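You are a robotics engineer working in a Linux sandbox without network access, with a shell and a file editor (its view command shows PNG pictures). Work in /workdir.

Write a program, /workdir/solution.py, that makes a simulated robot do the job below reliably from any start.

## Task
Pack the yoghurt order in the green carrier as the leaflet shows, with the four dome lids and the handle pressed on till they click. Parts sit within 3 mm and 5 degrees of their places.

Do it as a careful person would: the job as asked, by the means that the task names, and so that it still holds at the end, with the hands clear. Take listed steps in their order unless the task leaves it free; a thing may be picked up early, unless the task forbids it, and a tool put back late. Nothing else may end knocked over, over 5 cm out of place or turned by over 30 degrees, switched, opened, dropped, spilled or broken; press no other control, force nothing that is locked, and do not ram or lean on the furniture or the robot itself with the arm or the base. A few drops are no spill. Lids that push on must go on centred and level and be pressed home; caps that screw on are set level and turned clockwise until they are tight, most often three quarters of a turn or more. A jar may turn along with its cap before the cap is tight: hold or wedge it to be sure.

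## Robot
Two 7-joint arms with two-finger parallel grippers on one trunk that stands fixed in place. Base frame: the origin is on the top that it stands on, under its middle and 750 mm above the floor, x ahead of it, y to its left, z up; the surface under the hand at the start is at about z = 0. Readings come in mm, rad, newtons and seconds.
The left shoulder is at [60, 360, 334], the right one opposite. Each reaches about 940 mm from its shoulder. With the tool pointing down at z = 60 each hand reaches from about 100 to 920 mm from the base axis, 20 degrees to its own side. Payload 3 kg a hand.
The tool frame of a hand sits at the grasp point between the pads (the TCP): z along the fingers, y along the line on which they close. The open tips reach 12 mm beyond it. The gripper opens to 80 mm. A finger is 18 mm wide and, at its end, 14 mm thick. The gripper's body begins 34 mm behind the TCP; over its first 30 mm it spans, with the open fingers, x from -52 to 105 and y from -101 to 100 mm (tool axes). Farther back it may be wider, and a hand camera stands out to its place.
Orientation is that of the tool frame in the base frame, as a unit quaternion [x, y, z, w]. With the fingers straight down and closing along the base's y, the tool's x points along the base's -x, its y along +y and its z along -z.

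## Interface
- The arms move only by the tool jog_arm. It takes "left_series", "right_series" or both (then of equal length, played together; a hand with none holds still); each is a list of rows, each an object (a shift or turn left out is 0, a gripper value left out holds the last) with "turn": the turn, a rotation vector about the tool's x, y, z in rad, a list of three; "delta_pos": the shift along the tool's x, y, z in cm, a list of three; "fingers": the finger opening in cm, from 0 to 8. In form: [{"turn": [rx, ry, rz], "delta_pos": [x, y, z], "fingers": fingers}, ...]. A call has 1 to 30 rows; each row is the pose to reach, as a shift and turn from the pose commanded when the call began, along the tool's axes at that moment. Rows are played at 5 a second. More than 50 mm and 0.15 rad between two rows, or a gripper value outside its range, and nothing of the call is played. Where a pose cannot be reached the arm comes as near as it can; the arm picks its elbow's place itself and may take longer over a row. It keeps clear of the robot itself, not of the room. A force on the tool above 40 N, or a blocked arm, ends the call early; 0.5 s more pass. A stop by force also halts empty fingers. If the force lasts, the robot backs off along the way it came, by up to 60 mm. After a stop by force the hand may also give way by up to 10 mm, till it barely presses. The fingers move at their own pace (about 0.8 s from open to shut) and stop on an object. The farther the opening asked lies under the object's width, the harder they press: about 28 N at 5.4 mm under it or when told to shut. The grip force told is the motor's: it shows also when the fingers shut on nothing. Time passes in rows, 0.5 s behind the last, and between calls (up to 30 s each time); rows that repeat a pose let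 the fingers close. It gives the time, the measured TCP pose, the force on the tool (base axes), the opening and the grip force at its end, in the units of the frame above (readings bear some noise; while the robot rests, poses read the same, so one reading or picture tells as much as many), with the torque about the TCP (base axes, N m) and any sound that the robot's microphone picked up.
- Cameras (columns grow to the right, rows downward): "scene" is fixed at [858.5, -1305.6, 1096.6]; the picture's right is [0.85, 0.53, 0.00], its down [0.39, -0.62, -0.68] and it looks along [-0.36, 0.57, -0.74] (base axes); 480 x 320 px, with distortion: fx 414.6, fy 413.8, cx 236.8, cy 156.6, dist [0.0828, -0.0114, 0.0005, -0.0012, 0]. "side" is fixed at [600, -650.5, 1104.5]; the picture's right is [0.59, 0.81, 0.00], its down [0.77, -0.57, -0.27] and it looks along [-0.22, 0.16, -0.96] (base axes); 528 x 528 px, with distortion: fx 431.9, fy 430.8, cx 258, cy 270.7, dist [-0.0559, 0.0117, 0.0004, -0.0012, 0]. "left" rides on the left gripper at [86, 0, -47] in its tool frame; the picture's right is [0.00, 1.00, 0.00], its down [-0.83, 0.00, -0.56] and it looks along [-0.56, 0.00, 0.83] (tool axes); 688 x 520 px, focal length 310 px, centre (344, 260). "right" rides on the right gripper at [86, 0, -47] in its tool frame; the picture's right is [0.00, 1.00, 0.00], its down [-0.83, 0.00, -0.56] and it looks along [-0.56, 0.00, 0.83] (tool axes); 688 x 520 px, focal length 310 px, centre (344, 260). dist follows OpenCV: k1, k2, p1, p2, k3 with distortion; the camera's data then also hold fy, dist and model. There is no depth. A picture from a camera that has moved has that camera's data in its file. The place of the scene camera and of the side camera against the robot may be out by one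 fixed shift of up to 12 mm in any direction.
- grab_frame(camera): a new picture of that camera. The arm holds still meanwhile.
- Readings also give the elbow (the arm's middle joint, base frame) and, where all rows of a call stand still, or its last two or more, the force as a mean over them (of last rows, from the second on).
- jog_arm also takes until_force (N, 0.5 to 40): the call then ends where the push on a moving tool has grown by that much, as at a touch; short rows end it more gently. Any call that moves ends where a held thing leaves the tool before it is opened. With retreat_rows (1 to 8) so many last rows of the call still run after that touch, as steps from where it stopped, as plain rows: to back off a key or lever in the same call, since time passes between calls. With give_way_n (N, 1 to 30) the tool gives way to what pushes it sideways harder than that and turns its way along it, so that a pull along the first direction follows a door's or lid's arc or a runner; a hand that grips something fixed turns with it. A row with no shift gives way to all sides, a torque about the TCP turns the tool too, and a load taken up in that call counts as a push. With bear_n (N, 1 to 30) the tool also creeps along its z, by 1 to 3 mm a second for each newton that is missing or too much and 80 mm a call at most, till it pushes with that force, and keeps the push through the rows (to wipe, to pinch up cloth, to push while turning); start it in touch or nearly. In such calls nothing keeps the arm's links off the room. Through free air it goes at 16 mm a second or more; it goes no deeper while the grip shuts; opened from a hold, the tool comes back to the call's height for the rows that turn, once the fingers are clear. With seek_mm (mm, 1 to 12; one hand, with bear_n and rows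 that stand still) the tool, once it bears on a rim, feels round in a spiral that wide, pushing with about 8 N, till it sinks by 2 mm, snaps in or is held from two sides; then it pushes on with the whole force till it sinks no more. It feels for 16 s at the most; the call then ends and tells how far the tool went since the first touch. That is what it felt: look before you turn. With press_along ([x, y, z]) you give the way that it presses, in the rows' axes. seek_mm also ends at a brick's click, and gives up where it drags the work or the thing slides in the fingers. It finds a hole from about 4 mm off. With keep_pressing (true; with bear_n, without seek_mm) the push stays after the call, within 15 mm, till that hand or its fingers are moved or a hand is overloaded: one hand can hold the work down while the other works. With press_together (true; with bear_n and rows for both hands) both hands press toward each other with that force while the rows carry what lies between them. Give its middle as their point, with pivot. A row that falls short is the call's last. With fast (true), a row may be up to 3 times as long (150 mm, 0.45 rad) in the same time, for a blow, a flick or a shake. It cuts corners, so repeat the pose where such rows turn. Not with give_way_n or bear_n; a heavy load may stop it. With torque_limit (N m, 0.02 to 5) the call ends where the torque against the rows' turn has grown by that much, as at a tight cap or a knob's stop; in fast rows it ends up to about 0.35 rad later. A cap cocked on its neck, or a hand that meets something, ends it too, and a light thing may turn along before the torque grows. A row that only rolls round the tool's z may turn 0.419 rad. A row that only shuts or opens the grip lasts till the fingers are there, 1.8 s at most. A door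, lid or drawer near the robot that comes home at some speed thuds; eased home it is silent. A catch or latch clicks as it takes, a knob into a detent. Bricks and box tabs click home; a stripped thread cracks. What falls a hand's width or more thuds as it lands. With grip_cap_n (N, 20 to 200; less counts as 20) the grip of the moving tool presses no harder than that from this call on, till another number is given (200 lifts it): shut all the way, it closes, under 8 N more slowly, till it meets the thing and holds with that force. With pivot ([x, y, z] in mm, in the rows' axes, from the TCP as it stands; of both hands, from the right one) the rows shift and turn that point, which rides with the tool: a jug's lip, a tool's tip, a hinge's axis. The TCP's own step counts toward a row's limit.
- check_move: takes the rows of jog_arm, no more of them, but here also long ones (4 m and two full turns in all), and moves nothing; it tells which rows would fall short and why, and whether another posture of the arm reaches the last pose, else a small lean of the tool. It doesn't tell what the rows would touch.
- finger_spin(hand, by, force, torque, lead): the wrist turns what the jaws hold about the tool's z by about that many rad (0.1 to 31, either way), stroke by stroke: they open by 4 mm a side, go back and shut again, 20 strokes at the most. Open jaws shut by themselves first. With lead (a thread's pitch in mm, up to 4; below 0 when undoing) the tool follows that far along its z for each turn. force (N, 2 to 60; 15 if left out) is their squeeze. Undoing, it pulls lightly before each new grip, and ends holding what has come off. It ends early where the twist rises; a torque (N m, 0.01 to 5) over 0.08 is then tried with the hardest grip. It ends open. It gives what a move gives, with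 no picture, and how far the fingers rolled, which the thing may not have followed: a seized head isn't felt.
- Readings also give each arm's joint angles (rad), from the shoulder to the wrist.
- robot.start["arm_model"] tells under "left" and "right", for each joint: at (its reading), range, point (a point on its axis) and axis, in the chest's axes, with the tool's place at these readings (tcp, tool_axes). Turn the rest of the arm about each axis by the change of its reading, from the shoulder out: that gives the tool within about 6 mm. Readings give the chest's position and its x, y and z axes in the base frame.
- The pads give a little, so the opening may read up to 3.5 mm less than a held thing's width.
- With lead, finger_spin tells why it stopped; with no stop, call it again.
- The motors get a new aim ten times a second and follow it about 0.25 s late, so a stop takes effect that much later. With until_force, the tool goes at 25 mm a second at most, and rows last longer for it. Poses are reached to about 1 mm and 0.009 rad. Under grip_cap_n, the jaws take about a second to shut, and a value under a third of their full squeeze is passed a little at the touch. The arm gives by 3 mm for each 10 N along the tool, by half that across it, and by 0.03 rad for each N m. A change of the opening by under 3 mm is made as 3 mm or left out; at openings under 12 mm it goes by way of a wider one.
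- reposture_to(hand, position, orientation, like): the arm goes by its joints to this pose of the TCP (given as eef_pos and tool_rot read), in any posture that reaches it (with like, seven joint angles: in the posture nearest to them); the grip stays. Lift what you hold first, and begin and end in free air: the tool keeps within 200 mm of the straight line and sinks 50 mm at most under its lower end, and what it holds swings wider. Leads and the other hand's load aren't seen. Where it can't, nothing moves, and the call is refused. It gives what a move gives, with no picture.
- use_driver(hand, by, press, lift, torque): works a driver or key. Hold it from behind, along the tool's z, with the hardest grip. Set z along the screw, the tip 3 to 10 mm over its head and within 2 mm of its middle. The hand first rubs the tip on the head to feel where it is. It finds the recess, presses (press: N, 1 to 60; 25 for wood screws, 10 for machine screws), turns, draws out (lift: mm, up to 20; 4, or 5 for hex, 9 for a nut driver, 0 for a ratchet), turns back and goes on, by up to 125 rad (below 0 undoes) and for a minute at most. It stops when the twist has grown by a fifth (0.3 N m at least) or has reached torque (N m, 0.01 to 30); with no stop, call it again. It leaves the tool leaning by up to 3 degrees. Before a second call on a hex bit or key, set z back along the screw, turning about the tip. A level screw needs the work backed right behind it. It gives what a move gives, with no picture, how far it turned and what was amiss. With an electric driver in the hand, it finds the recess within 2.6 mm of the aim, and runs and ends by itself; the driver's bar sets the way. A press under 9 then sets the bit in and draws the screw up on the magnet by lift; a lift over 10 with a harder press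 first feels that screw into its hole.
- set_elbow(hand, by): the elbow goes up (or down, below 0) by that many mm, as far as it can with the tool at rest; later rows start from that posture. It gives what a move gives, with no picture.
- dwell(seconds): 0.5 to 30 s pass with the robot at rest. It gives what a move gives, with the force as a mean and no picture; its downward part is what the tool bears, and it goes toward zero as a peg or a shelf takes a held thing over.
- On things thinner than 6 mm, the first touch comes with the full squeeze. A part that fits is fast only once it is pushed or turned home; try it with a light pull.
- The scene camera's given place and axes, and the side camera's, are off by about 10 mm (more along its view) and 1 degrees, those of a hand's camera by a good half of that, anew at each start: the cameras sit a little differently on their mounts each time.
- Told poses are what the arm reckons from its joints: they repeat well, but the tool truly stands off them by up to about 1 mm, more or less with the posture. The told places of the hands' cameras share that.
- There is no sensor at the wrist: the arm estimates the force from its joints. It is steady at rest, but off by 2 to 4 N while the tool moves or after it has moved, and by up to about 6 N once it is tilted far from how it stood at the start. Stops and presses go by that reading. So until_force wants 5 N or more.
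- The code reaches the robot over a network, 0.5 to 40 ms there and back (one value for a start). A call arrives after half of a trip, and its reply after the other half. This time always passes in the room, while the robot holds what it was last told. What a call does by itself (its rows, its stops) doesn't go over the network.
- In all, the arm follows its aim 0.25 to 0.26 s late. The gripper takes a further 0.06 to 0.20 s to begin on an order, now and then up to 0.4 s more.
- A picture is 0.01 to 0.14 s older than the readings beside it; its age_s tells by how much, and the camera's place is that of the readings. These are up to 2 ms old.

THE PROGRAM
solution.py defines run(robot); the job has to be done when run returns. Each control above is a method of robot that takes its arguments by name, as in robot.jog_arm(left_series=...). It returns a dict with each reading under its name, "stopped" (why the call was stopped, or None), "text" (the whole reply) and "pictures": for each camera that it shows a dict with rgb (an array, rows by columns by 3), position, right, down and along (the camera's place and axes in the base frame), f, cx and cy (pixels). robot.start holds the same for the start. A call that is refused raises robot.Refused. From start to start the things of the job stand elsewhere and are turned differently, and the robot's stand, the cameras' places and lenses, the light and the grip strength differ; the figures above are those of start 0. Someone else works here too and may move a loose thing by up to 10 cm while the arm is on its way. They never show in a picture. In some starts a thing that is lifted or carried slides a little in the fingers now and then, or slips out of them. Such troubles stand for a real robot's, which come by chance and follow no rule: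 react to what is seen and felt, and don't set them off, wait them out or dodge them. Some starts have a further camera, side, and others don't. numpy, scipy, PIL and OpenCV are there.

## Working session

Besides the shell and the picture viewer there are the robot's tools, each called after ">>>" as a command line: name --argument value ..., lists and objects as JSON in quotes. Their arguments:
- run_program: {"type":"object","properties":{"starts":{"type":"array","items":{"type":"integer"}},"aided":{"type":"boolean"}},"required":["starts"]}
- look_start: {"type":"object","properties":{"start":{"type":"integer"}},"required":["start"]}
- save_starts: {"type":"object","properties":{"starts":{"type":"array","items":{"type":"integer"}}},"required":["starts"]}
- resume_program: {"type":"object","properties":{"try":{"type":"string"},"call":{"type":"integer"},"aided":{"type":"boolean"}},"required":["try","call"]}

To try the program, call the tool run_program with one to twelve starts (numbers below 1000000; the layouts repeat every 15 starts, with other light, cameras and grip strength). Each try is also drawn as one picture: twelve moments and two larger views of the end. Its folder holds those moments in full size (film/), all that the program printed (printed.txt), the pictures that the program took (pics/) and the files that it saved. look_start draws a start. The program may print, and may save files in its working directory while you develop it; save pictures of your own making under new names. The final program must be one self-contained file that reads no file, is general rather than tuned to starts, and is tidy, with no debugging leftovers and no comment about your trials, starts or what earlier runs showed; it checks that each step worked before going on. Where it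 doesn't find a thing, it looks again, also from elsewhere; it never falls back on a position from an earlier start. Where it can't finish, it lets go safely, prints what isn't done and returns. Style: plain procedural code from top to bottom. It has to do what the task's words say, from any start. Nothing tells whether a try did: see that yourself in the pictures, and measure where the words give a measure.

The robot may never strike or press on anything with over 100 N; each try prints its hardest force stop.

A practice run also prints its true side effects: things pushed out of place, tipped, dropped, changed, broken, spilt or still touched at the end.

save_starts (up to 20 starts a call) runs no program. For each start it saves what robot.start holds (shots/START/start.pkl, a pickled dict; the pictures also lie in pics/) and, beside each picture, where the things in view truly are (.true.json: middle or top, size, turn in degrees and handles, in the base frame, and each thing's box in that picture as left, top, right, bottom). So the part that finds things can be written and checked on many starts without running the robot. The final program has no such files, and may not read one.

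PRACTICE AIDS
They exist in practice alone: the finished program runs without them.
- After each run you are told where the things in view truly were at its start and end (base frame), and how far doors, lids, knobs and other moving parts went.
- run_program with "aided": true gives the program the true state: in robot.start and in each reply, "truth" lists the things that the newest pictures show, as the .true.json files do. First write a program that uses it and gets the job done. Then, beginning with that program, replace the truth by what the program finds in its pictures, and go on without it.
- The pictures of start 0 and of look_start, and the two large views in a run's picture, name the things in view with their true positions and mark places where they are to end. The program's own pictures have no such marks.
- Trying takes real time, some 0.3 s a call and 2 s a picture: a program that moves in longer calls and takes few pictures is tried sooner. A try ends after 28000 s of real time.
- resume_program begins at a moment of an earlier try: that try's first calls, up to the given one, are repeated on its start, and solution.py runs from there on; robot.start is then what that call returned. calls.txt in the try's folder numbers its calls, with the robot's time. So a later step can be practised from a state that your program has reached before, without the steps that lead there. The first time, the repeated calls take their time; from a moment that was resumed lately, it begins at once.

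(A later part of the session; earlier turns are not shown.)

```bash
cd /workdir; cat src/g_find.py
```

```text
# ---------------------------------------------------------------- finding things

CELL = 2.0
MAP_X, MAP_Y = np.arange(40, 700, CELL), np.arange(-1100, 150, CELL)
YAWS = np.radians(np.arange(0, 180, 3))
COUNTS = {"leaflet": 1, "carrier": 1, "rack": 1, "handle": 1, "spoon": 4,
          "pot": 4, "honey": 2, "berry": 2, "granola": 2, "lid": 4}
LEAST_SCORE = {"carrier": 0.4, "rack": 0.4, "handle": 0.3, "spoon": 0.27,
               "pot": 0.36, "honey": 0.28, "berry": 0.28, "granola": 0.28, "lid": 0.25}

# Where else a round part may come to stand when it falls: at which level, and whether upside down.
LANDINGS = {"pot": [(42, False), (MAT_TOP, True)], "honey": [(42, False)]}
LANDINGS["berry"] = LANDINGS["granola"] = LANDINGS["lid"] = [(42, False), (70, False), (MAT_TOP - 2, True), (42, True)]

# A part's colour, and circles (radius, height) on which it shows.
COLOURS = {"pot": ("blue", [(25.1, 37), (26.2, 48)]), "honey": ("amber", [(17.1, 8), (17.1, 27)]),
           "berry": ("purple", [(12, 21.7), (21, 21.7)]), "granola": ("brown", [(12, 21.7), (21, 21.7)])}
CARRIER_COLOUR = np.array([0.54, 1, 0.74])  # in neutral light


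def hue_is(world, colour, name):
    """Which of the RGB values have a part's colour, once the light's cast is taken out."""
    red, green, blue = np.moveaxis(colour * world["balance"] + 4.0, -1, 0)
    if name == "green":
        return (green > 1.25 * red) & (green > 1.05 * blue)
    if name == "blue":
        return (red < 0.84 * green) & (blue > 0.95 * green)
    if name == "purple":
        return (red > 1.25 * green) & (blue > 1.15 * green)
    return (red > 1.12 * green) & (blue < (0.53 if name == "amber" else 0.85) * green)


def colours_at(world, view, points, others):
    """The colours of those points that a view shows."""
    return sample(view["colour"], project(world, view, points)[None])[0][in_sight(world, view, points, others)]


def balance_colours(world, carrier, views):
    length, width, top, _ = BLOCKS["carrier"]
    border = carried(carrier["pose"], rectangle(0, 0, top, length / 2 - 8, width / 2 - 8, 8)[0])
    colour = np.median(np.vstack([colours_at(world, view, border, []) for view in views]), 0)
    world["balance"] = CARRIER_COLOUR * colour[1] / colour


def from_above(world, views, level, feature):
    """The mean over the views of a feature of the table's map, with all taken to lie at one level."""
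    points = grid(MAP_X, MAP_Y, [level]).reshape(len(MAP_X), len(MAP_Y), 3)
    total, count = 0, 0.3
    for view in views:
        places = project(world, view, points)
        eye = camera_pose(world, view)[:3, 3]
        valid = sample(view["free"], places) * (norm(points - eye) < 1.75 * (eye[Z] - level))
        total, count = total + valid * feature(sample(view["colour"], places)), count + valid
    return total / count


def edge_directions(colour):
    """Edges as complex numbers: twice their normal's angle, with a length from 0 to 1."""
    root = np.sqrt(colour + 8)
    slope = cv2.Sobel(root, -1, 0, 1) + 1j * cv2.Sobel(root, -1, 1, 0)
    return (slope ** 2).sum(2) / ((np.abs(slope) ** 2).sum(2) + 2.5)


def peaks(score, count, apart):
    """Places and values of the highest peaks of a map."""
    score = score.astype(np.float32)
    top = score >= cv2.dilate(score, np.ones((int(2 * apart / CELL) + 1,) * 2, np.uint8))
    i, j = np.nonzero(top & (score > 1e-3))
    order = np.argsort(-score[i, j])[:count]
    return [(MAP_X[i[k]], MAP_Y[j[k]], score[i[k], j[k]]) for k in order]


def search(image, points, values, yaws, count, apart=20):
    """Poses (x, y, yaw) where a pattern of points with values best matches a map.

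    A complex map and values hold edge directions, which turn with the pattern.
    """
    half = int(norm(points[:, :2]).max() / CELL) + 5
    scores = []
    for yaw in yaws:
        cells = np.round(carried(turn(Z, yaw), points)[:, :2] / CELL).astype(int) + half
        pattern = np.zeros((2 * half + 1,) * 2, complex)
        np.add.at(pattern, tuple(cells.T), values * (np.exp(2j * yaw) if np.iscomplexobj(values) else 1))
        scores.append(sum(
            cv2.filter2D(part(image).astype(np.float32), -1, cv2.GaussianBlur(part(pattern).copy(), (0, 0), 0.9),
                         borderType=cv2.BORDER_CONSTANT) for part in (np.real, np.imag)[:1 + np.iscomplexobj(values)]))
    turned = np.take(yaws, np.argmax(scores, 0))
    return [(x, y, turned[np.searchsorted(MAP_X, x), np.searchsorted(MAP_Y, y)])
            for x, y, _ in peaks(np.max(scores, 0), count, apart)]


def directions(ways):
    return -(ways[:, X] + 1j * ways[:, Y]) ** 2


def carrier_guesses(world, views):
    """Where the map shows a green top with pockets."""
    length, width, top, openings = BLOCKS["carrier"]
    green = from_above(world, views, MAT_TOP + top, lambda colour: hue_is(world, colour, "green"))
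    points = grid(span(-141, 141, CELL), span(-101, 101, CELL), [0])
    values = np.where((np.abs(points[:, :2]) < [length / 2, width / 2]).all(1), 1.0, -1.0)
    for x, y, radius in openings[:6]:
        values[norm(points[:, :2] - [x, y]) < radius] = 0
    return [shift(x, y, MAT_TOP) @ turn(Z, yaw) for x, y, yaw in search(green, points, values, YAWS, 1)]


def rack_guesses(world, views):
    length, width, top, _ = BLOCKS["rack"]
    points, ways = rectangle(0, 0, 0, length / 2, width / 2, CELL)
    image = from_above(world, views, MAT_TOP + top, edge_directions)
    return [shift(x, y, MAT_TOP) @ turn(Z, yaw) for x, y, yaw in search(image, points, directions(ways), YAWS, 8)]


def flipped(kind):
    """Turns a part upside down where it stands."""
    return shift(z=HEIGHTS[kind]) @ turn(Y, np.pi)


def standing_guesses(world, views, kind, level, count, upside_down=False):
    """Where the map shows a circle like the upper end of a part that stands at a level."""
    points, ways = circle(0, 0, 0, PROFILES[kind][0 if upside_down else -1][0], 90)
    image = from_above(world, views, level + HEIGHTS[kind], edge_directions)
    return [shift(x, y, level) @ (flipped(kind) if upside_down else np.eye(4))
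            for x, y, _ in search(image, points, directions(ways), [0.0], count)]


def lying_guesses(world, views, kind):
    """Poses on its side, all round each patch of the part's colour."""
    name, circles = COLOURS[kind]
    radius, offset = np.mean(circles, 0)
    image = from_above(world, views, radius + 5, lambda colour: hue_is(world, colour, name))
    return [shift(x, y, radius + 5) @ turn(Z, yaw) @ turn(Y, np.radians(lean)) @ shift(z=-offset)
            for x, y, share in peaks(cv2.GaussianBlur(image, (0, 0), 4), 10, 40) if share > 0.15
            for yaw in np.arange(8) * np.pi / 4 for lean in (55, 85)]


def line_rays(world, view):
    """The rays to both ends of each straight line in a picture."""
    grey = np.sqrt(255 * view["colour"].mean(-1)).astype(np.uint8)
    ends = cv2.createLineSegmentDetector().detect(grey)[0].reshape(-1, 2, 2)
    focal, middle = view["lens"]
    ends = (ends[norm(ends[:, 1] - ends[:, 0]) > 22] - middle) / focal
    return np.insert(ends, Z, 1, -1) @ camera_pose(world, view)[:3, :3].T


def support(world, view, points, ways):
    """For each set of edge points with their directions, the share that a view bears out."""
    places = project(world, view, points)
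    along = project(world, view, points + ways) - places
    u, v = np.moveaxis(along / (norm(along)[..., None] + 1e-9), -1, 0)
    a, b, c = np.moveaxis(sample(view["tensor"], places), -1, 0)
    return (np.maximum(4 * (v * v * a - 2 * u * v * b + u * u * c) - 3 * (a + c), 0) / (a + c + 10)).mean(-1)


def stray_lines(world, views):
    """The ends of straight edges in space that are on no known thing, those best borne out first."""
    eyes, rays = [camera_pose(world, view)[:3, 3] for view in views], [line_rays(world, view) for view in views]
    lines = []
    for i, j in np.argwhere(~np.eye(len(views), dtype=bool)):
        planes = np.cross(rays[j][:, 0], rays[j][:, 1])
        depths = planes @ (eyes[j] - eyes[i]) / (rays[i] @ planes.T + 1e-9)
        ends = (eyes[i] + np.swapaxes(depths, 1, 2)[..., None] * rays[i][:, None]).reshape(-1, 2, 3)
        lengths = norm(ends[:, 1] - ends[:, 0])
        lines.append(ends[(np.abs(ends[..., Z] - 90) < 92).all(1) & (lengths > 35) & (lengths < 112)])
    lines = world["random"].permutation(np.concatenate(lines))[:30000]
    lines = lines[world["tree"].query(lines)[0].max(1) > 9]
    ways = lines[:, 1:] - lines[:, :1]
    points = lines[:, :1] + np.linspace(0.05, 0.95, 14)[:, None] * ways
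    chosen = []
    for ends in lines[np.argsort(-sum(support(world, view, points, ways / 100) for view in views))[:1000]]:
        if all(norm(ends.mean(0) - other.mean(0)) > 6 for other in chosen):
            chosen.append(ends)
    return chosen[:60]


def fallen_flat_guesses(world, views, kind):
    """Poses of a flat part that put one of its long edges on a stray line."""
    loop = mirrored(PLATES[kind][1])
    own = [line_frame(a, b) for a, b in sides(loop) if norm(b - a) > 50]
    points, ways = polygon(loop, 5 if kind == "handle" else 2.5)
    guessed = []
    for a, b in stray_lines(world, views):
        poses = (np.array([line_frame(a, b), line_frame(b, a)])[:, None, None]
                 @ turn(Z, np.radians(np.arange(0, 360, 10)))[:, None] @ np.linalg.inv(own)).reshape(-1, 4, 4)
        turned_ways = ways @ np.swapaxes(poses[:, :3, :3], 1, 2)
        shares = sum(support(world, view, carried(poses, points), turned_ways) for view in views)
        guessed.append((shares.max(), poses[np.argmax(shares)]))
    return [pose for _, pose in sorted(guessed, key=lambda guess: -guess[0])[:15]]


def rack_seats(world, kind):
    """The slots for a kind, with the rack either way round."""
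    slots = RACK_SLOTS[kind] if things_of(world, "rack") else []
    return [("rack", side * x, side * y, 4) for side in (1, -1) for x, y in slots]


def seat_pose(world, seat):
    return things_of(world, seat[0])[0]["pose"] @ shift(*seat[1:])


def block_of(thing):
    """The carrier or the rack, if the thing sits in one."""
    return thing.get("seat", [None])[0]


def usual_guesses(world, views, kind):
    """Guesses at a thing where such things stand, each with its spread and the score that it needs."""
    least = LEAST_SCORE[kind]
    if kind in BLOCKS:
        poses = (carrier_guesses if kind == "carrier" else rack_guesses)(world, views)
        return [dict(kind=kind, pose=pose, spread=[6, 6, 2, 0, 0, 2], least=least) for pose in poses]
    if kind in PLATES:
        return [dict(kind=kind, pose=seat_pose(world, seat), seat=seat, spread=[1.5] * 6, least=least)
                for seat in rack_seats(world, kind)]
    return [dict(kind=kind, pose=pose, spread=[4, 4, 3, 9, 9, 0], least=least)
            for pose in standing_guesses(world, views, kind, MAT_TOP - 2, 40)]


def toppled_guesses(world, views, kind):
    poses = lying_guesses(world, views, kind) if kind in ("pot", "honey") else []
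    return [dict(kind=kind, pose=pose, spread=[5, 5, 6, 11, 11, 0], least=LEAST_SCORE[kind]) for pose in poses]


def dropped_guesses(world, views, kind):
    """Guesses at a part that may have landed any way: on the mat, on the carrier, or in one of its seats."""
    if kind in BLOCKS:
        return usual_guesses(world, views, kind)
    least = 1.25 * LEAST_SCORE[kind]
    guessed = usual_guesses(world, views, kind) + toppled_guesses(world, views, kind)
    if kind in PLATES:
        raised_seats = [shift(z=z) @ thing["pose"] for thing in guessed for z in (13, 26)]
        guessed += [dict(kind=kind, pose=pose, spread=[3, 3, 4, 4, 4, 10], least=0.66 if kind == "spoon" else 0.5)
                    for pose in raised_seats + fallen_flat_guesses(world, views, kind)]
    else:
        guessed += [dict(kind=kind, pose=pose, spread=[4, 4, 3, 9, 9, 0], least=least)
                    for level, upside_down in LANDINGS[kind]
                    for pose in standing_guesses(world, views, kind, level, 12, upside_down)]
    if kind not in CLICKING:
        guessed += [dict(kind=kind, pose=seat_pose(world, seat), seat=seat, spread=[1, 1, 1, 1, 1, 0], least=least)
                    for step in STEPS for other, seat in open_seats(world, step) if other == kind]
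    return guessed


def shown_colours(world, thing, views, circles):
    """The colours that the views show on some circles of a round part, where these face the camera."""
    points = np.vstack([circle(0, 0, z, r, 24)[0] for r, z in circles])
    outward = points * [1, 1, 0] / norm(points[:, :2])[:, None]
    normals = np.where(points[:, 2:] > HEIGHTS[thing["kind"]], [0, 0, 1], outward)
    colours = [np.zeros((0, 3))]
    for view in views:
        rays = (np.linalg.inv(thing["pose"]) @ camera_pose(world, view))[:3, 3] - points
        facing = points[(normals * rays).sum(1) > 0.4 * norm(rays)]
        if len(facing):
            colours.append(colours_at(world, view, carried(thing["pose"], facing), neighbours(world, thing)))
    return np.vstack(colours)


def colour_share(world, thing, views):
    """How much of the part's coloured area shows that colour; a third if the views show none of the area."""
    if thing["kind"] not in COLOURS:
        return 1.0
    name, circles = COLOURS[thing["kind"]]
    hits = hue_is(world, shown_colours(world, thing, views, circles), name)
    return (hits.sum() + 1) / (len(hits) + 3)


def cap_end_first(world, jar, views):
    """A honey jar with its frame the right way up: the gold cap is less red than the honey."""
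    redness = []
    for level in (5, 40):
        colours = shown_colours(world, jar, views, [(17, level)]) + 8
        redness.append(np.log(colours[:, 0] / colours[:, 1]).mean() if len(colours) else np.nan)
    trace("redness", np.array(redness) * 100)
    if redness[1] > redness[0] + 0.04:
        return fit(world, dict(jar, pose=jar["pose"] @ flipped("honey")), views, small_spread(jar))
    return jar


def views_of(world, views, point, most=6):
    """The views that show a point best."""
    around = point + np.array([[0, 0, 0], [15, 15, 0], [-15, -15, 0]])
    seeing = [view for view in views if in_sight(world, view, around, []).all()]
    return sorted(seeing, key=lambda view: norm(camera_pose(world, view)[:3, 3] - point))[:most]


def things_of(world, kind):
    return [thing for thing in world["things"] if thing["kind"] == kind]


def missing(world, kind):
    return COUNTS[kind] - len(things_of(world, kind))


def gap_to(thing, points):
    """How far the nearest of some points is outside a thing; below 0 it is inside."""
    planes = HULLS[thing["kind"]] @ np.linalg.inv(thing["pose"])
    return (points @ planes[:, :3].T + planes[:, 3]).max(-1).min()


def place_is_taken(world, thing):
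    """Whether a known thing has this one's seat, or else is in the middle of it, or the other way round."""
    if "seat" in thing:
        return not open_seats(world, [(thing["kind"], thing["seat"])])
    return any(gap_to(outer, centre(inner)) < (0 if outer["kind"] in BLOCKS else 8)
               for other in world["things"] for outer, inner in ((other, thing), (thing, other)))


def unrest(world, thing):
    """How far a loose part is from a pose that it can rest in: it would float, or reach into something."""
    if thing["kind"] in BLOCKS or "seat" in thing:
        return 0
    points = carried(thing["pose"], SURFACES[thing["kind"]])
    floats, sinks = points[:, Z].min() - (0 if is_aslant(thing) else MAT_TOP), -points[:, Z].min()
    for other in neighbours(world, thing):
        floats = min(floats, gap_to(other, points))
        if other["kind"] not in BLOCKS and "lid" not in (thing["kind"], other["kind"]):
            sinks = max(sinks, -gap_to(other, points) - 6)
    return max(floats, sinks)


def merit(world, thing):
    return thing["score"] - max(unrest(world, thing) - 2, 0) / 40


def is_aslant(thing):
    return thing["kind"] in PROFILES and 55 < abs(tilt(thing["pose"]) - 90) < 86.5


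def refit(world, thing, views, spread):
    """Fits a thing again. A part on the mat is also tried level, and leaning every way as on the mat's edge."""
    free = fit(world, thing, views, spread)
    normal = free["pose"][:3, Y]
    if thing["kind"] in PLATES and abs(normal[Z]) > 0.99:
        pose = stepped(free["pose"], np.r_[0, 0, 0, np.cross(normal, [0, 0, normal[Z]])], centre(free))
        level = fit(world, dict(thing, pose=pose), views, np.multiply(spread, [1, 1, 1, 0, 1, 0]))
        return level if level["score"] > free["score"] - 0.06 else free
    fits = [free]
    x, y, z = centre(thing) - [0, 0, HEIGHTS[thing["kind"]] / 2]
    if thing["kind"] in PROFILES and "seat" not in thing and abs(tilt(thing["pose"]) - 90) > 55 and z < 25:
        poses = [shift(x, y, MAT_TOP), *(shift(x, y, 5.5) @ turn(Z, np.radians(np.arange(0, 360, 72))) @ turn(Y, 0.18))]
        way_up = flipped(thing["kind"]) if is_upside_down(thing) else np.eye(4)
        fits += [fit(world, dict(thing, pose=pose @ way_up), views, [3.5, 3.5, 1, 4, 4, 0]) for pose in poses]
    return max(fits, key=lambda seen: merit(world, seen))


def find_kind(world, views, kind, guesses):
    """Adds the missing things of one kind that the views show near the guesses."""
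    found = []
    for thing in guesses(world, views, kind) if missing(world, kind) else []:
        near = views_of(world, views, centre(thing))
        if len(near) > 1 and not place_is_taken(world, thing) and colour_share(world, thing, near) > 0.12:
            thing = fit(world, thing, near, thing["spread"])
            if thing["score"] > 0.6 * thing["least"]:
                thing = refit(world, thing, near, np.multiply(thing["spread"], 0.6))
                found += [thing] * int(merit(world, thing) > thing["least"] and colour_share(world, thing, near) > 0.2)
    found.sort(key=lambda thing: -merit(world, thing) - 0.1 * (block_of(thing) == "rack"))
    trace("cands", kind, [(round(float(merit(world, t)), 2), *centre(t).round().astype(int).tolist(), int(tilt(t["pose"])), *t.get("seat", [])[:1]) for t in found[:8]]) if found else 0
    for thing in found:
        if missing(world, kind) and not place_is_taken(world, thing):
            near = views_of(world, views, centre(thing))
            world["things"].append(cap_end_first(world, thing, near) if kind == "honey" else thing)


def triangulated(world, first, second):
    """Points in space from the features that two views share."""
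    sift = cv2.SIFT_create(contrastThreshold=0.02)
    (spots, marks), (other_spots, other_marks) = [
        sift.detectAndCompute(cv2.cvtColor(view["rgb"], cv2.COLOR_RGB2GRAY), view["free"]) for view in (first, second)]
    pairs = [a for a, b in cv2.BFMatcher().knnMatch(marks, other_marks, 2) if a.distance < 0.8 * b.distance]
    if not pairs:
        return np.zeros((0, 3))
    places = np.array([[spots[pair.queryIdx].pt, other_spots[pair.trainIdx].pt] for pair in pairs])
    rays = (places - first["lens"][1]) / first["lens"][0]
    cameras = [np.linalg.inv(camera_pose(world, view))[:3] for view in (first, second)]
    points = cv2.triangulatePoints(*cameras, rays[:, 0].T, rays[:, 1].T)
    points = (points[:3] / points[3]).T
    return points[norm(project(world, first, points) - places[:, 0]) < 1]


def find_leaflet(world, views):
    """Adds the leaflet's stand: the sloping plane with the most printed features, fitted to its lines."""
    points = np.vstack([triangulated(world, view, other) for i, view in enumerate(views) for other in views[:i][-3:]])
    points = points[(points[:, Z] > 70) & (points[:, Z] < 300) & (np.abs(points[:, X]) < 400)]
    best = []
    for yaw in np.radians(np.arange(-40, 41)):
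        levels = points @ (turn(Z, yaw) @ turn(Y, LEAFLET_SLOPE))[:3, Z]
        for level in levels:
            on_plane = np.abs(levels - level) < 3.5
            if on_plane.sum() > len(best):
                best, foot = points[on_plane], turn(Z, yaw) @ shift(levels[on_plane].mean() / np.sin(LEAFLET_SLOPE))
    if len(best) > 15:
        middle = foot @ shift(y=np.median(best @ foot[:3, Y]))
        guessed = [dict(kind="leaflet", pose=middle @ shift(y=y)) for y in range(-120, 121, 20)]
        near = sorted(views, key=lambda view: norm(view["tool"][:3, 3] - centre(guessed[6])))[:8]
        found = [fit(world, thing, near, [2, 7, 0, 0, 0, 0.7], others=[]) for thing in guessed]
        trace("leaflet", len(best), [(round(t["score"], 2), t["points"], int(t["pose"][Y, 3])) for t in found])
        world["things"].append(max(found, key=lambda thing: thing["score"]))
```

```bash
cd /workdir; cat src/h_plan.py; cat dev/wrap.py dev/x8.py dev/t91.py dev/off.py dev/p.py dev/build.sh
```

```text
# ---------------------------------------------------------------- planning grips and ways

# Ways to grip a part: the turn about its axis, how high over its foot the fingertips end, its width
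# there, the opening to take it with, and a cost.
GRIPS = {
    "pot": [(0, 35, 54, 76, 0)],
    "berry": [(0, 11, 50, 70, 0)],
    "granola": [(0, 11, 50, 70, 0)],
    "lid": [(0, 10.5, 58, 78, 0)],
    "honey": [(0, 26, 33, 54, 0), (0, 35, 33, 54, 1)],
    "spoon": [(90, 75, 23, 36, 0), (0, 80, 2, 20, 3)],
    "handle": [(0, 118, 4, 24, 0)],
}

# For a part that is upside down: how far past its foot the fingertips end, its width there, and the opening.
FOOT_GRIPS = {"pot": (22, 46, 70), "berry": (14, 57, 76), "granola": (14, 57, 76), "lid": (13, 62, 80),
              "honey": (18, 34, 54)}

# Where on its axis a part that has fallen over may be gripped.
SIDE_LEVELS = {"pot": (44, 30), "honey": (34, 24)}
LYING = {"pot": 84, "honey": 90, "spoon": 90, "handle": 90}  # the tilt at which a part lies

# Where a lying flat part may be pinched, and its width there: the spoon's bowl and the handle's side bars.
PINCHES = {"spoon": [(0, 83, 23)], "handle": [(43, 111, 14), (-43, 111, 14)]}

# How deep a part goes into its seat, and how far short of that it may be let go.
SEAT_DEPTH = {"pot": 30, "berry": 8, "granola": 8, "lid": 18, "honey": 22, "spoon": 28, "handle": 26}
DROPS = {"pot": (0, 8), "honey": (0, 6, 12, 17, 21), "spoon": (0, 8, 16)}
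PINCH_DROPS = {"spoon": (20,)}  # any deeper, the slot may lever it out of the fingertips
HOVER = 60  # how high over its place the hand begins a straight way down
LOOSE = 9  # by how much the fingers open to let go in the carrier


def refresh_obstacles(world):
    world["cloud"] = cloud_of([thing for thing in world["things"] if thing is not world["held"]])
    world["tree"] = cKDTree(world["cloud"])


def cloud_of(things):
    """Points on the things and on the arm's own foot."""
    foot = [circle(*SHOULDER[:2], z, 72, 30)[0] for z in span(0, 260, 16)]
    return np.vstack(foot + [carried(thing["pose"], SURFACES[thing["kind"]]) for thing in things])


def moving_room(world, tools, floor):
    """For each tool pose, how far the hand and what it holds stay from the things and from a floor."""
    room = hand_room(tools, hand_boxes(finger_gap(world)), world["cloud"], floor)
    if world["held"] is None:
        return room
    points = SURFACES[world["held"]["kind"]]
    box = np.array([[points.min(0), points.max(0)]])
    return np.minimum(room, hand_room(tools @ world["in_hand"], box, world["cloud"], floor))


def spins(kind):
    """The turns about its own axis after which a part looks the same."""
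    return turn(Z, np.radians(np.arange(0, 360, 180 if kind in PLATES else 15)))


def side_grip(level, lean, back):
    return shift(z=level) @ pointing_down(0, lean) @ shift(z=-back)


def top_grip(tips, yaw, lean):
    return shift(z=tips + 12 * np.cos(np.radians(lean)) + 9 * abs(np.sin(np.radians(lean)))) @ pointing_down(yaw, lean)


def pinch_grip(x, level, lean):
    """Takes a lying flat part by its edges, with the lowest corner of each fingertip."""
    side, corner = np.sign(lean), 9 * np.sign(90 - abs(lean))
    return shift(x, 3 * side, level) @ pointing_down(90, lean) @ shift(-side * corner, 0, -12)


def is_upside_down(part):
    return part["kind"] in PROFILES and tilt(part["pose"]) > 140


def grips(part):
    """The grips on a part, cheapest first, each with the tool's pose in the part's frame."""
    kind, found = part["kind"], []
    if is_upside_down(part):
        depth, width, opening = FOOT_GRIPS[kind]
        return [dict(pose=turn(X, np.pi) @ top_grip(-depth, 0, lean), width=width, opening=opening, cost=abs(lean) / 20)
                for lean in (0, 10, -10, 20, -20, 30)]
    for yaw, tips, width, opening, cost in GRIPS[kind]:
        for lean in range(-30, 71, 10):
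            hard_to_see = (kind in PLATES and lean > 35) * (12 if yaw == 90 and lean > 45 else 2)
            found.append(dict(pose=top_grip(tips, yaw, lean), width=width, opening=opening,
                              cost=cost + abs(lean - 3) / 20 + hard_to_see))
    if kind in PINCHES and tilt(part["pose"]) > 35:
        found += [dict(pose=pinch_grip(x, level, lean), width=width, opening=width + 10, feels=True,
                       cost=abs(lean) / 10 + 6 * (lean > 0))
                  for x, level, width in PINCHES[kind] for lean in (-30, -40, -50, -65, -90, 65, 90)]
    if kind in SIDE_LEVELS and tilt(part["pose"]) > 35:
        for level, lean, back in grid(SIDE_LEVELS[kind], [-100, -85, -70, -45, -40, 50, 55, 60, 75, 90], [0, 6]):
            found.append(dict(found[0], pose=side_grip(level, lean, back), cost=abs(lean) / 20 + (6 - back) / 12))
        found += [dict(found[0], pose=side_grip(24, lean, 6), opening=found[0]["width"] + 12, cost=6)
                  for lean in (-105, -90, -75, 105, 120, 135)]
    return sorted(found, key=lambda grip: grip["cost"])


def levelled(part):
    """A part's pose; a round one is turned about its axis till its y is level."""
    pose = part["pose"]
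    return pose if part["kind"] in PLATES else pose @ turn(Z, np.arctan2(pose[Z, Y], pose[Z, X]))


def raised(tools, height):
    """Tool poses moved upward, as far as that goes without a shift along the line of closing."""
    up = [0, 0, 1] - tools[..., Z, Y, None] * tools[..., :3, Y]
    return shift(*np.moveaxis(height * up / norm(up)[..., None], -1, 0)) @ tools


def best_reach(world, tools, gap, hover, cloud, floor, limit):
    """Of some tool poses the one best reached from above: its cost, index and hover posture."""
    boxes = hand_boxes(gap)
    lowest = carried(tools, box_corners(boxes).reshape(-1, 3))[..., Z].min(-1)
    cloud = cloud[norm(cloud - tools[0, :3, 3]) < 420]
    best = limit, None, None
    for i in np.flatnonzero((lowest > floor + 1) & (tilt(tools) > 105) & (np.abs(tools[:, Z, Y]) < 0.5)):
        if hand_room(tools[i], boxes, cloud, -np.inf) < 1.5:
            continue
        path = np.array([raised(tools[i], share * hover) for share in (1, 0.5, 0.25, 0.1, 0)])
        joints, cost = best_posture(world, path[[0, -1]])
        if cost < best[0]:
            room = hand_room(path, boxes, cloud, -np.inf).min()
            cost += max(12 - room, 0) ** 2 / 20 + world["random"].uniform(0, world["doubt"])
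            if room > 1.5 and cost < best[0]:
                best = cost, i, joints
    return best


def plan_pick(world, part, grip, limit):
    tools = levelled(part) @ spins(part["kind"]) @ grip["pose"]
    cloud = cloud_of([thing for thing in world["things"] if thing is not part])
    floor = np.clip(carried(part["pose"], SURFACES[part["kind"]])[:, Z].min() + 3, 3, MAT_TOP)
    cost, i, joints = best_reach(world, tools, grip["opening"], HOVER, cloud, floor, limit)
    return None if i is None else dict(cost=cost, part=part, grip=grip, tool=tools[i], joints=joints)


def plan_place(world, part, grip, goals, limit):
    """The best way to bring a part, held like this, to one of the goals."""
    kind, best = part["kind"], None
    for goal in goals:
        block = block_of(goal)
        if block == "carrier" and kind in CLICKING and "feels" in grip:
            continue
        cloud = cloud_of([thing for thing in world["things"] if thing is not part and not (block and (
            thing["kind"] == block or norm(thing["pose"][:2, 3] - goal["poses"][0, :2, 3]) < 10))])
        floor = MAT_TOP + HEIGHTS.get(block, 0)
        for drop in (PINCH_DROPS if "feels" in grip else DROPS).get(kind, (0,)) if block else (0,):
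            poses = shift(z=drop) @ goal["poses"]
            hover = HOVER + (SEAT_DEPTH[kind] - drop if block else 0)
            extra = goal["cost"] + drop / 12 + (drop / 15) ** 2
            if extra < limit:
                cost, i, joints = best_reach(world, poses @ grip["pose"], grip["width"] + LOOSE, hover, cloud, floor,
                                             limit - extra)
                if i is not None:
                    limit = cost + extra
                    best = dict(cost=limit, goal=goal, pose=poses[i], drop=drop, hover=hover, joints=joints)
    return best


def plan_transfer(world, part, goals, limit):
    """The best pick of a part that lets it be brought to one of the goals."""
    best = None
    for grip in grips(part):
        take = grip["cost"] + 1 < limit and plan_pick(world, part, grip, limit - grip["cost"] - 0.5)
        place = take and plan_place(world, part, grip, goals, limit - grip["cost"] - take["cost"])
        if place:
            limit = grip["cost"] + take["cost"] + place["cost"]
            best = dict(take, place=place, cost=limit)
    return best


def seat_goal(world, kind, seat):
    return dict(seat=seat, poses=seat_pose(world, seat) @ spins(kind), cost=0)


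def open_seats(world, seats):
    filled = [thing.get("seat") for thing in world["things"]]
    return [(kind, seat) for kind, seat in seats if seat not in filled]


def off_mat(world, spots):
    """How far places are outside the part of the mat on which things stood at first."""
    return (spots @ world["mat"][:, :2].T + world["mat"][:, 2]).max(1)


def spare_spots(world, part, shoulder):
    """The middles of the roomiest free places on the mat that are handy for an arm."""
    others = cKDTree(cloud_of([thing for thing in world["things"] if thing is not part])[:, :2])
    spots = grid(MAP_X[::8], MAP_Y[::8])
    spots = spots[off_mat(world, spots) < -25]
    room = others.query(spots)[0]
    worth = np.minimum(room, 130) - np.abs(norm(spots - shoulder[:2]) - 480) / 4
    chosen = []
    for i in np.argsort(-worth):
        if room[i] > 50 and all(norm(spots[i] - other) > 70 for other in chosen):
            chosen.append(spots[i])
    return chosen


def spare_goals(world, part):
    """Where a part can be left to be taken again: in the rack, on its foot, or else lying with its top to the arm."""
    kind = part["kind"]
    goals = [seat_goal(world, kind, seat) for other, seat in open_seats(world, world["slots"]) if other == kind]
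    for spot in spare_spots(world, part, SHOULDER)[:3]:
        if kind in PROFILES:
            goals.append(dict(poses=shift(*spot, MAT_TOP) @ spins(kind), cost=0))
        if kind in LYING:
            inward = np.arctan2(SHOULDER[Y] - spot[Y], SHOULDER[X] - spot[X])
            lying = (turn(Y, np.radians(LYING[kind])) @ turn(Z, np.pi / 2 * (kind in PLATES))
                     @ shift(z=-HEIGHTS[kind] / 2))
            level = MAT_TOP - carried(lying, SURFACES[kind])[:, Z].min()
            poses = shift(*spot, level) @ turn(Z, inward + np.radians([0, 30, -30, 60, -60])) @ lying
            righting = dict(pose=pinch_grip(*PINCHES[kind][0][:2], -40) if kind in PLATES
                            else side_grip(SIDE_LEVELS[kind][0], 60, 6), opening=GRIPS[kind][0][3])
            goals += [dict(poses=pose @ turn(Z, [0, np.pi]), cost=15) for pose in poses
                      if plan_pick(world, dict(part, pose=pose), righting, 6)]
    return goals


def plan_drag(world, part):
    """Where to press on a lying part, and the way to draw it that leaves most room round it."""
    cloud = cloud_of([thing for thing in world["things"] if thing is not part])
    tools = shift(*centre(part)) @ np.array([top_grip(5, *way) for way in grid(range(0, 360, 15), (0, 25, 45))])
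    _, i, joints = best_reach(world, tools, 0, HOVER, cloud, 0, 30)
    others, best = cKDTree(cloud[:, :2]), None
    for way in [] if i is None else circle(0, 0, 0, 90, 24)[0]:
        moves = shift(*np.outer(way, [0.15, 0.3, 0.6, 1]))
        points = carried(moves @ part["pose"], SURFACES[part["kind"]])[..., :2]
        worth = others.query(points)[0].min(1).sum() - 3 * max(off_mat(world, points[-1]).max(), 0)
        if (best is None or worth > best["worth"]) and hand_room(moves @ tools[i], hand_boxes(0), cloud, 0).min() > 1.5:
            best = dict(worth=worth, way=way, tool=tools[i], joints=joints)
    return best


def unpacked(world, kind):
    return [thing for thing in things_of(world, kind) if block_of(thing) != "carrier"]


def hemmed_in(world):
    """The loose round parts that will be hard to take once the carrier has filled up to their step."""
    later = dict(world, things=[thing for thing in world["things"] if thing["kind"] not in PROFILES], doubt=0)
    parts = []
    for step in STEPS:
        later["things"] += [dict(kind=kind, pose=seat_pose(world, seat)) for kind, seat in step]
        refresh_obstacles(later)
        parts += [part for part in world["things"] if part["kind"] in PROFILES and part["kind"] in dict(step)
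                  and not any(plan_pick(later, part, grip, 12) for grip in grips(part))]
    return parts


def plan_next(world, kind, seat):
    """The best plan to fill a seat; or else to move a part to where it can be gripped better, or to turn it over."""
    parts = sorted(unpacked(world, kind), key=lambda part: tilt(part["pose"]) > 35)
    best = None
    for part in parts:
        if not is_upside_down(part):
            best = plan_transfer(world, part, [seat_goal(world, kind, seat)], best["cost"] if best else 30) or best
    for part in parts:
        if best is None and is_upside_down(part):
            takes = [plan_pick(world, part, grip, 30) for grip in grips(part)]
            best = min(filter(None, takes), key=lambda take: take["cost"] + take["grip"]["cost"], default=None)
        elif best is None and not block_of(part):
            best = plan_transfer(world, part, spare_goals(world, part), 55)
    return best


# ======== dev wrapper
import pickle as _pk, time as _tm, traceback as _tb
_G = dict(world=None, n=0, f=None, minx=999, t0=_tm.time(), truth=[])
_NAME={'pot':'yoghurt pot','berry':'berry tub','granola':'granola tub','honey':'honey portion','lid':'dome lid','spoon':'birch spoon','carrier':'pot carrier'}
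np.set_printoptions(precision=1, suppress=True, linewidth=200)
def _fmt(a):
    if isinstance(a,(float,np.floating)): return '%.2f'%a
    return str(a).replace("np.float64","")
def trace(*a):
    w=_G['world']
    _G['f'].write('%6.1f c%d '%(w['reading']['t'] if w else 0,_G.get('calls',0))+' '.join(map(_fmt,a))+'\n');_G['f'].flush()
def turned(a,b,part):
    c=np.r_[0,0,HEIGHTS[part['kind']]/2,1]
    return (a@c-b@c)[:3],np.degrees(Rotation.from_matrix(a[:3,:3]@b[:3,:3].T).as_rotvec())
def truth(world,t):
    T=[a for a in _G['truth'] or [] if a['name']==_NAME.get(t['kind'])]
    if not T: return ''
    a=min(T,key=lambda a:norm(centre(t)-a['centre']));d=centre(t)-a['centre']
    return 'err %s tilt %s'%(d,a.get('tilt')) if norm(d)<25 else ''
_note=note
def note(world,reply):
    _G['world']=world;_G['calls']=_G.get('calls',0)+1
    want=world['aim'];ok=_note(world,reply)
    _G['minx']=min(_G['minx'],reply['right_elbow'][0])
    if 'left the tool' in str(reply['stopped']) or 'thud' in str(reply.get('heard')): trace('SLIP',world['held'] and world['held']['kind'],tool_pose(world)[:3,3],finger_gap(world))
    if not ok or reply.get('heard'): trace('   !',reply['stopped'] and reply['stopped'].replace('(right hand): the force on the tool changed by as much as was asked','FORCE').split('; the comm')[0][:90],reply.get('heard'),between(want,tool_pose(world))[0],np.array(reply['right_joint angles']) if not reply['stopped'] else '')
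    return ok
def grab(world):
    r=world['robot'].grab_frame(camera='right');_G['truth']=r.get('truth');_G['calls']=_G.get('calls',0)+1
    p=r['pictures']['right'];n=_G['n'];_G['n']+=1
    _pk.dump(dict(pic=dict(p,rgb=cv2.imencode('.png',p['rgb'])[1]),gap=finger_gap(world),truth=r.get('truth'),state={k:v for k,v in world.items() if k not in ('robot','reading','cloud','tree','random')},q=world['reading']['right_joint angles'],call=_G['calls']),open('v%03d.pkl'%n,'wb'))
    trace('   view',n)
    return p
_find_way=find_way
def find_way(world,goal,straight):
    way=_find_way(world,goal,straight)
    if way is None: trace('   NO WAY',np.array(world['reading']['right_joint angles']),goal)
    return way
_run=run
def run(robot):
    _G['f']=open('log.txt','w')
    try: _run(robot)
    except Exception:
        print(_tb.format_exc()[-900:]);trace(_tb.format_exc())
    print('t %.0f real %.0f views %d elbow %.0f'%(_G['world']['reading']['t'],_tm.time()-_G['t0'],_G['n'],_G['minx']))
_swing=swing
def swing(world,joints):
    try: return _swing(world,joints)
    except world['robot'].Refused as e:
        trace('   REFUSED',str(e)[:260],np.array(world['reading']['right_joint angles']),joints);raise
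# practice harness: the first transfer of each kind is given up after the part was carried to its seat
_seat_held=seat_held;_set_aside=set_aside;_given=set();_giving=[False]
def seat_held(world,seat):
    kind=world['held']['kind'];_giving[0]=False
    if kind in _given: return _seat_held(world,seat)
    _given.add(kind);_giving[0]=True
    bring(world,[seat_goal(world,kind,seat)]);trace('GIVE UP',kind)
    return False
def set_aside(world):
    if not _giving[0]: _set_aside(world)
# rebuild a world from the pictures of an unaided run, and repeat the check of the first berry tub
exec(open('dev/off.py').read())
import os
D='runs/037_start9227/pics/'
def pv(f,gap):
    p=json.load(open(f[:-4]+'.json'));p['rgb']=cv2.imread(f)[...,::-1].copy();return make_view(p,gap)
def N(n,gap): return pv(D+'%03d_right.png'%n,gap)
if __name__=='__main__':
    F=sorted(glob.glob(D+'*right.png'))[1:]
    V=[pv(f,79.9) for f in F[:17]]
    w=dict(things=[],held=None,random=np.random.default_rng(0),balance=np.ones(3),doubt=0,refused=[])
    look_around=lambda *a:V[12:17]
    VERB=True;print(calibrate(w,V[:12],0),w['balance']);VERB=False
    for k,s in STEPS[0]: w['things'].append(dict(kind=k,pose=seat_pose(w,s),seat=s))
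    pickle.dump(w,open('/tmp/w9227.pkl','wb'))
    seat=('carrier',45,45,56.3);print(seat_pose(w,seat)[:3,3])
    for name,views in (('one',[N(202,59)]),('three',[N(n,59) for n in(205,208,212)]),('again',[N(n,59) for n in(214,219,224)])):
        VERB=True;follow(w,'carrier',views);VERB=False
        for k in range(5):
            part=dict(kind='berry',pose=seat_pose(w,seat)@shift(*w['random'].normal(0,.6,2)))
            seen=fit(w,part,views,small_spread(part))
            print(name,'%.2f'%seen['score'],seen['points'],between(seat_pose(w,seat),seen['pose'])[0],'tilt %.1f'%tilt(seen['pose']),'colour %.2f'%colour_share(w,seen,views),is_there(w,seen,views),sits_in(w,seen,seat),'at seat %.2f'%scored(w,part,views,neighbours(w,part))['score'])
import pickle,time,sys,json,glob
for f in sorted(glob.glob(__import__('os').environ.get('SRC','/workdir/src')+'/[a-y]_*.py')): exec(compile(open(f).read(),f,'exec'))
np.set_printoptions(precision=2,suppress=True,linewidth=200)
cv2.setNumThreads(1)
def load(s):
    D=pickle.load(open('/workdir/data/s%d.pkl'%s,'rb'))
    V=[make_view(v['pic'],v['r']['right_finger_gap']) for v in D['views']]
    w=dict(mount=CAMERA.copy(),things=[],held=None,random=np.random.default_rng(0))
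    T=json.load(open('/workdir/shots/%d/pics/000_scene.true.json'%s))['things']
    return w,V,T
def draw(w,view,things,sc=2,ctr=None,half=None,col=(255,0,0),others=()):
    rgb=(255*(view['rgb']/255.)**0.75).astype('uint8')
    if ctr is None: M=np.array([[sc,0,0],[0,sc,0.]]);size=(int(688*sc),int(520*sc))
    else:
        u=project(w,view,np.array([ctr],float))[0];M=np.array([[sc,0,half*sc-u[0]*sc],[0,sc,half*sc-u[1]*sc]]);size=(int(2*half*sc),)*2
    im=cv2.warpAffine(rgb,M,size,flags=cv2.INTER_CUBIC)
    for t in things:
        P=carried(t['pose'],edges(t['kind'],(np.linalg.inv(t['pose'])@camera_pose(w,view))[:3,3])[0])
        P=P[in_sight(w,dict(view,held=[]),P,[o for o in others if o is not t])]
        if len(P)==0: continue
        for u in project(w,view,P):
            u=M@np.r_[u,1]
            if np.abs(u).max()<5000: cv2.circle(im,(int(round(u[0]*16)),int(round(u[1]*16))),12,col,-1,cv2.LINE_AA,4)
    return im
def sheet(ims,n,f='/workdir/pics/m.png'):
    ims=list(ims)
    while len(ims)%n: ims.append(ims[0]*0)
    cv2.imwrite(f,np.vstack([np.hstack(ims[i:i+n]) for i in range(0,len(ims),n)])[...,::-1])
def yaw_of(P): return np.degrees(np.arctan2(P[1,0],P[0,0]))
def pk(f):
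    d=pickle.load(open(f,'rb'));return make_view(d['pic'],d['r']['right_finger_gap'])
VERB=False
def trace(*a):
    if VERB: print('   ',*a)
NAME={'pot':'yoghurt pot','berry':'berry tub','granola':'granola tub','honey':'honey portion','lid':'dome lid','spoon':'birch spoon','carrier':'pot carrier'}
def report(w,T):
    out=[]
    for kind in COUNTS:
        txt=kind[:3]+':'
        for t in things_of(w,kind):
            tr=min(T,key=lambda a:norm(centre(t)-a['centre']));d=centre(t)-tr['centre']
            txt+=' %.2f'%t.get('score',0)+('(e%.1f z%.1f t%d/%d)'%(norm(d[:2]),d[2],tilt(t['pose']),tr['tilt']) if norm(d)<12 and tr['name']==NAME.get(kind) else '[%d,%d,%.0f t%d]'%(*centre(t),tilt(t['pose'])))
        out.append(txt+' MISSING'*missing(w,kind))
    return out
def rundir(run): return glob.glob('/workdir/runs/%03d_*'%run)[0] if isinstance(run,int) else '/workdir/runs/%03d_start%s'%(int(run.split(':')[0]),run.split(':')[1])
def rv(run,n):
    d=pickle.load(open(rundir(run)+'/v%03d.pkl'%n,'rb'));d['pic']['rgb']=cv2.imdecode(d['pic']['rgb'],1)
    v=make_view(d['pic'],d['gap']);w=dict({'balance':np.ones(3),**d['state']},random=np.random.default_rng(0),doubt=0,refused=[],reading={'right_joint angles':d['q'],'right_finger_gap':d['gap'],'right_finger_force':17})
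    if w['held'] is not None: w['held']['pose']=v['tool']@w.get('in_hand',w.get('grip'));v['held']=[dict(w['held'])]
    return w,v,d['truth']
def turned(*a): return ()
def truth(*a): return ''
def sub(f,a,b):
    s=open('/workdir/src/'+f).read();assert s.count(a)==1,(f,a,s.count(a));open('/workdir/src/'+f,'w').write(s.replace(a,b))
def cut(f,a,z,b):
    s=open('/workdir/src/'+f).read();assert s.count(a)==1,(f,a,s.count(a));i=s.index(a);j=s.index(z,i+1) if z else len(s);open('/workdir/src/'+f,'w').write(s[:i]+b+s[j:])
cd /workdir
if [ "$1" = final ]; then cat src/[a-y]_*.py | grep -v '^ *trace(' | python3 dev/join.py > solution.py
else cat src/[a-y]_*.py dev/wrap.py $1 > solution.py; fi
python3 -m py_compile solution.py
```

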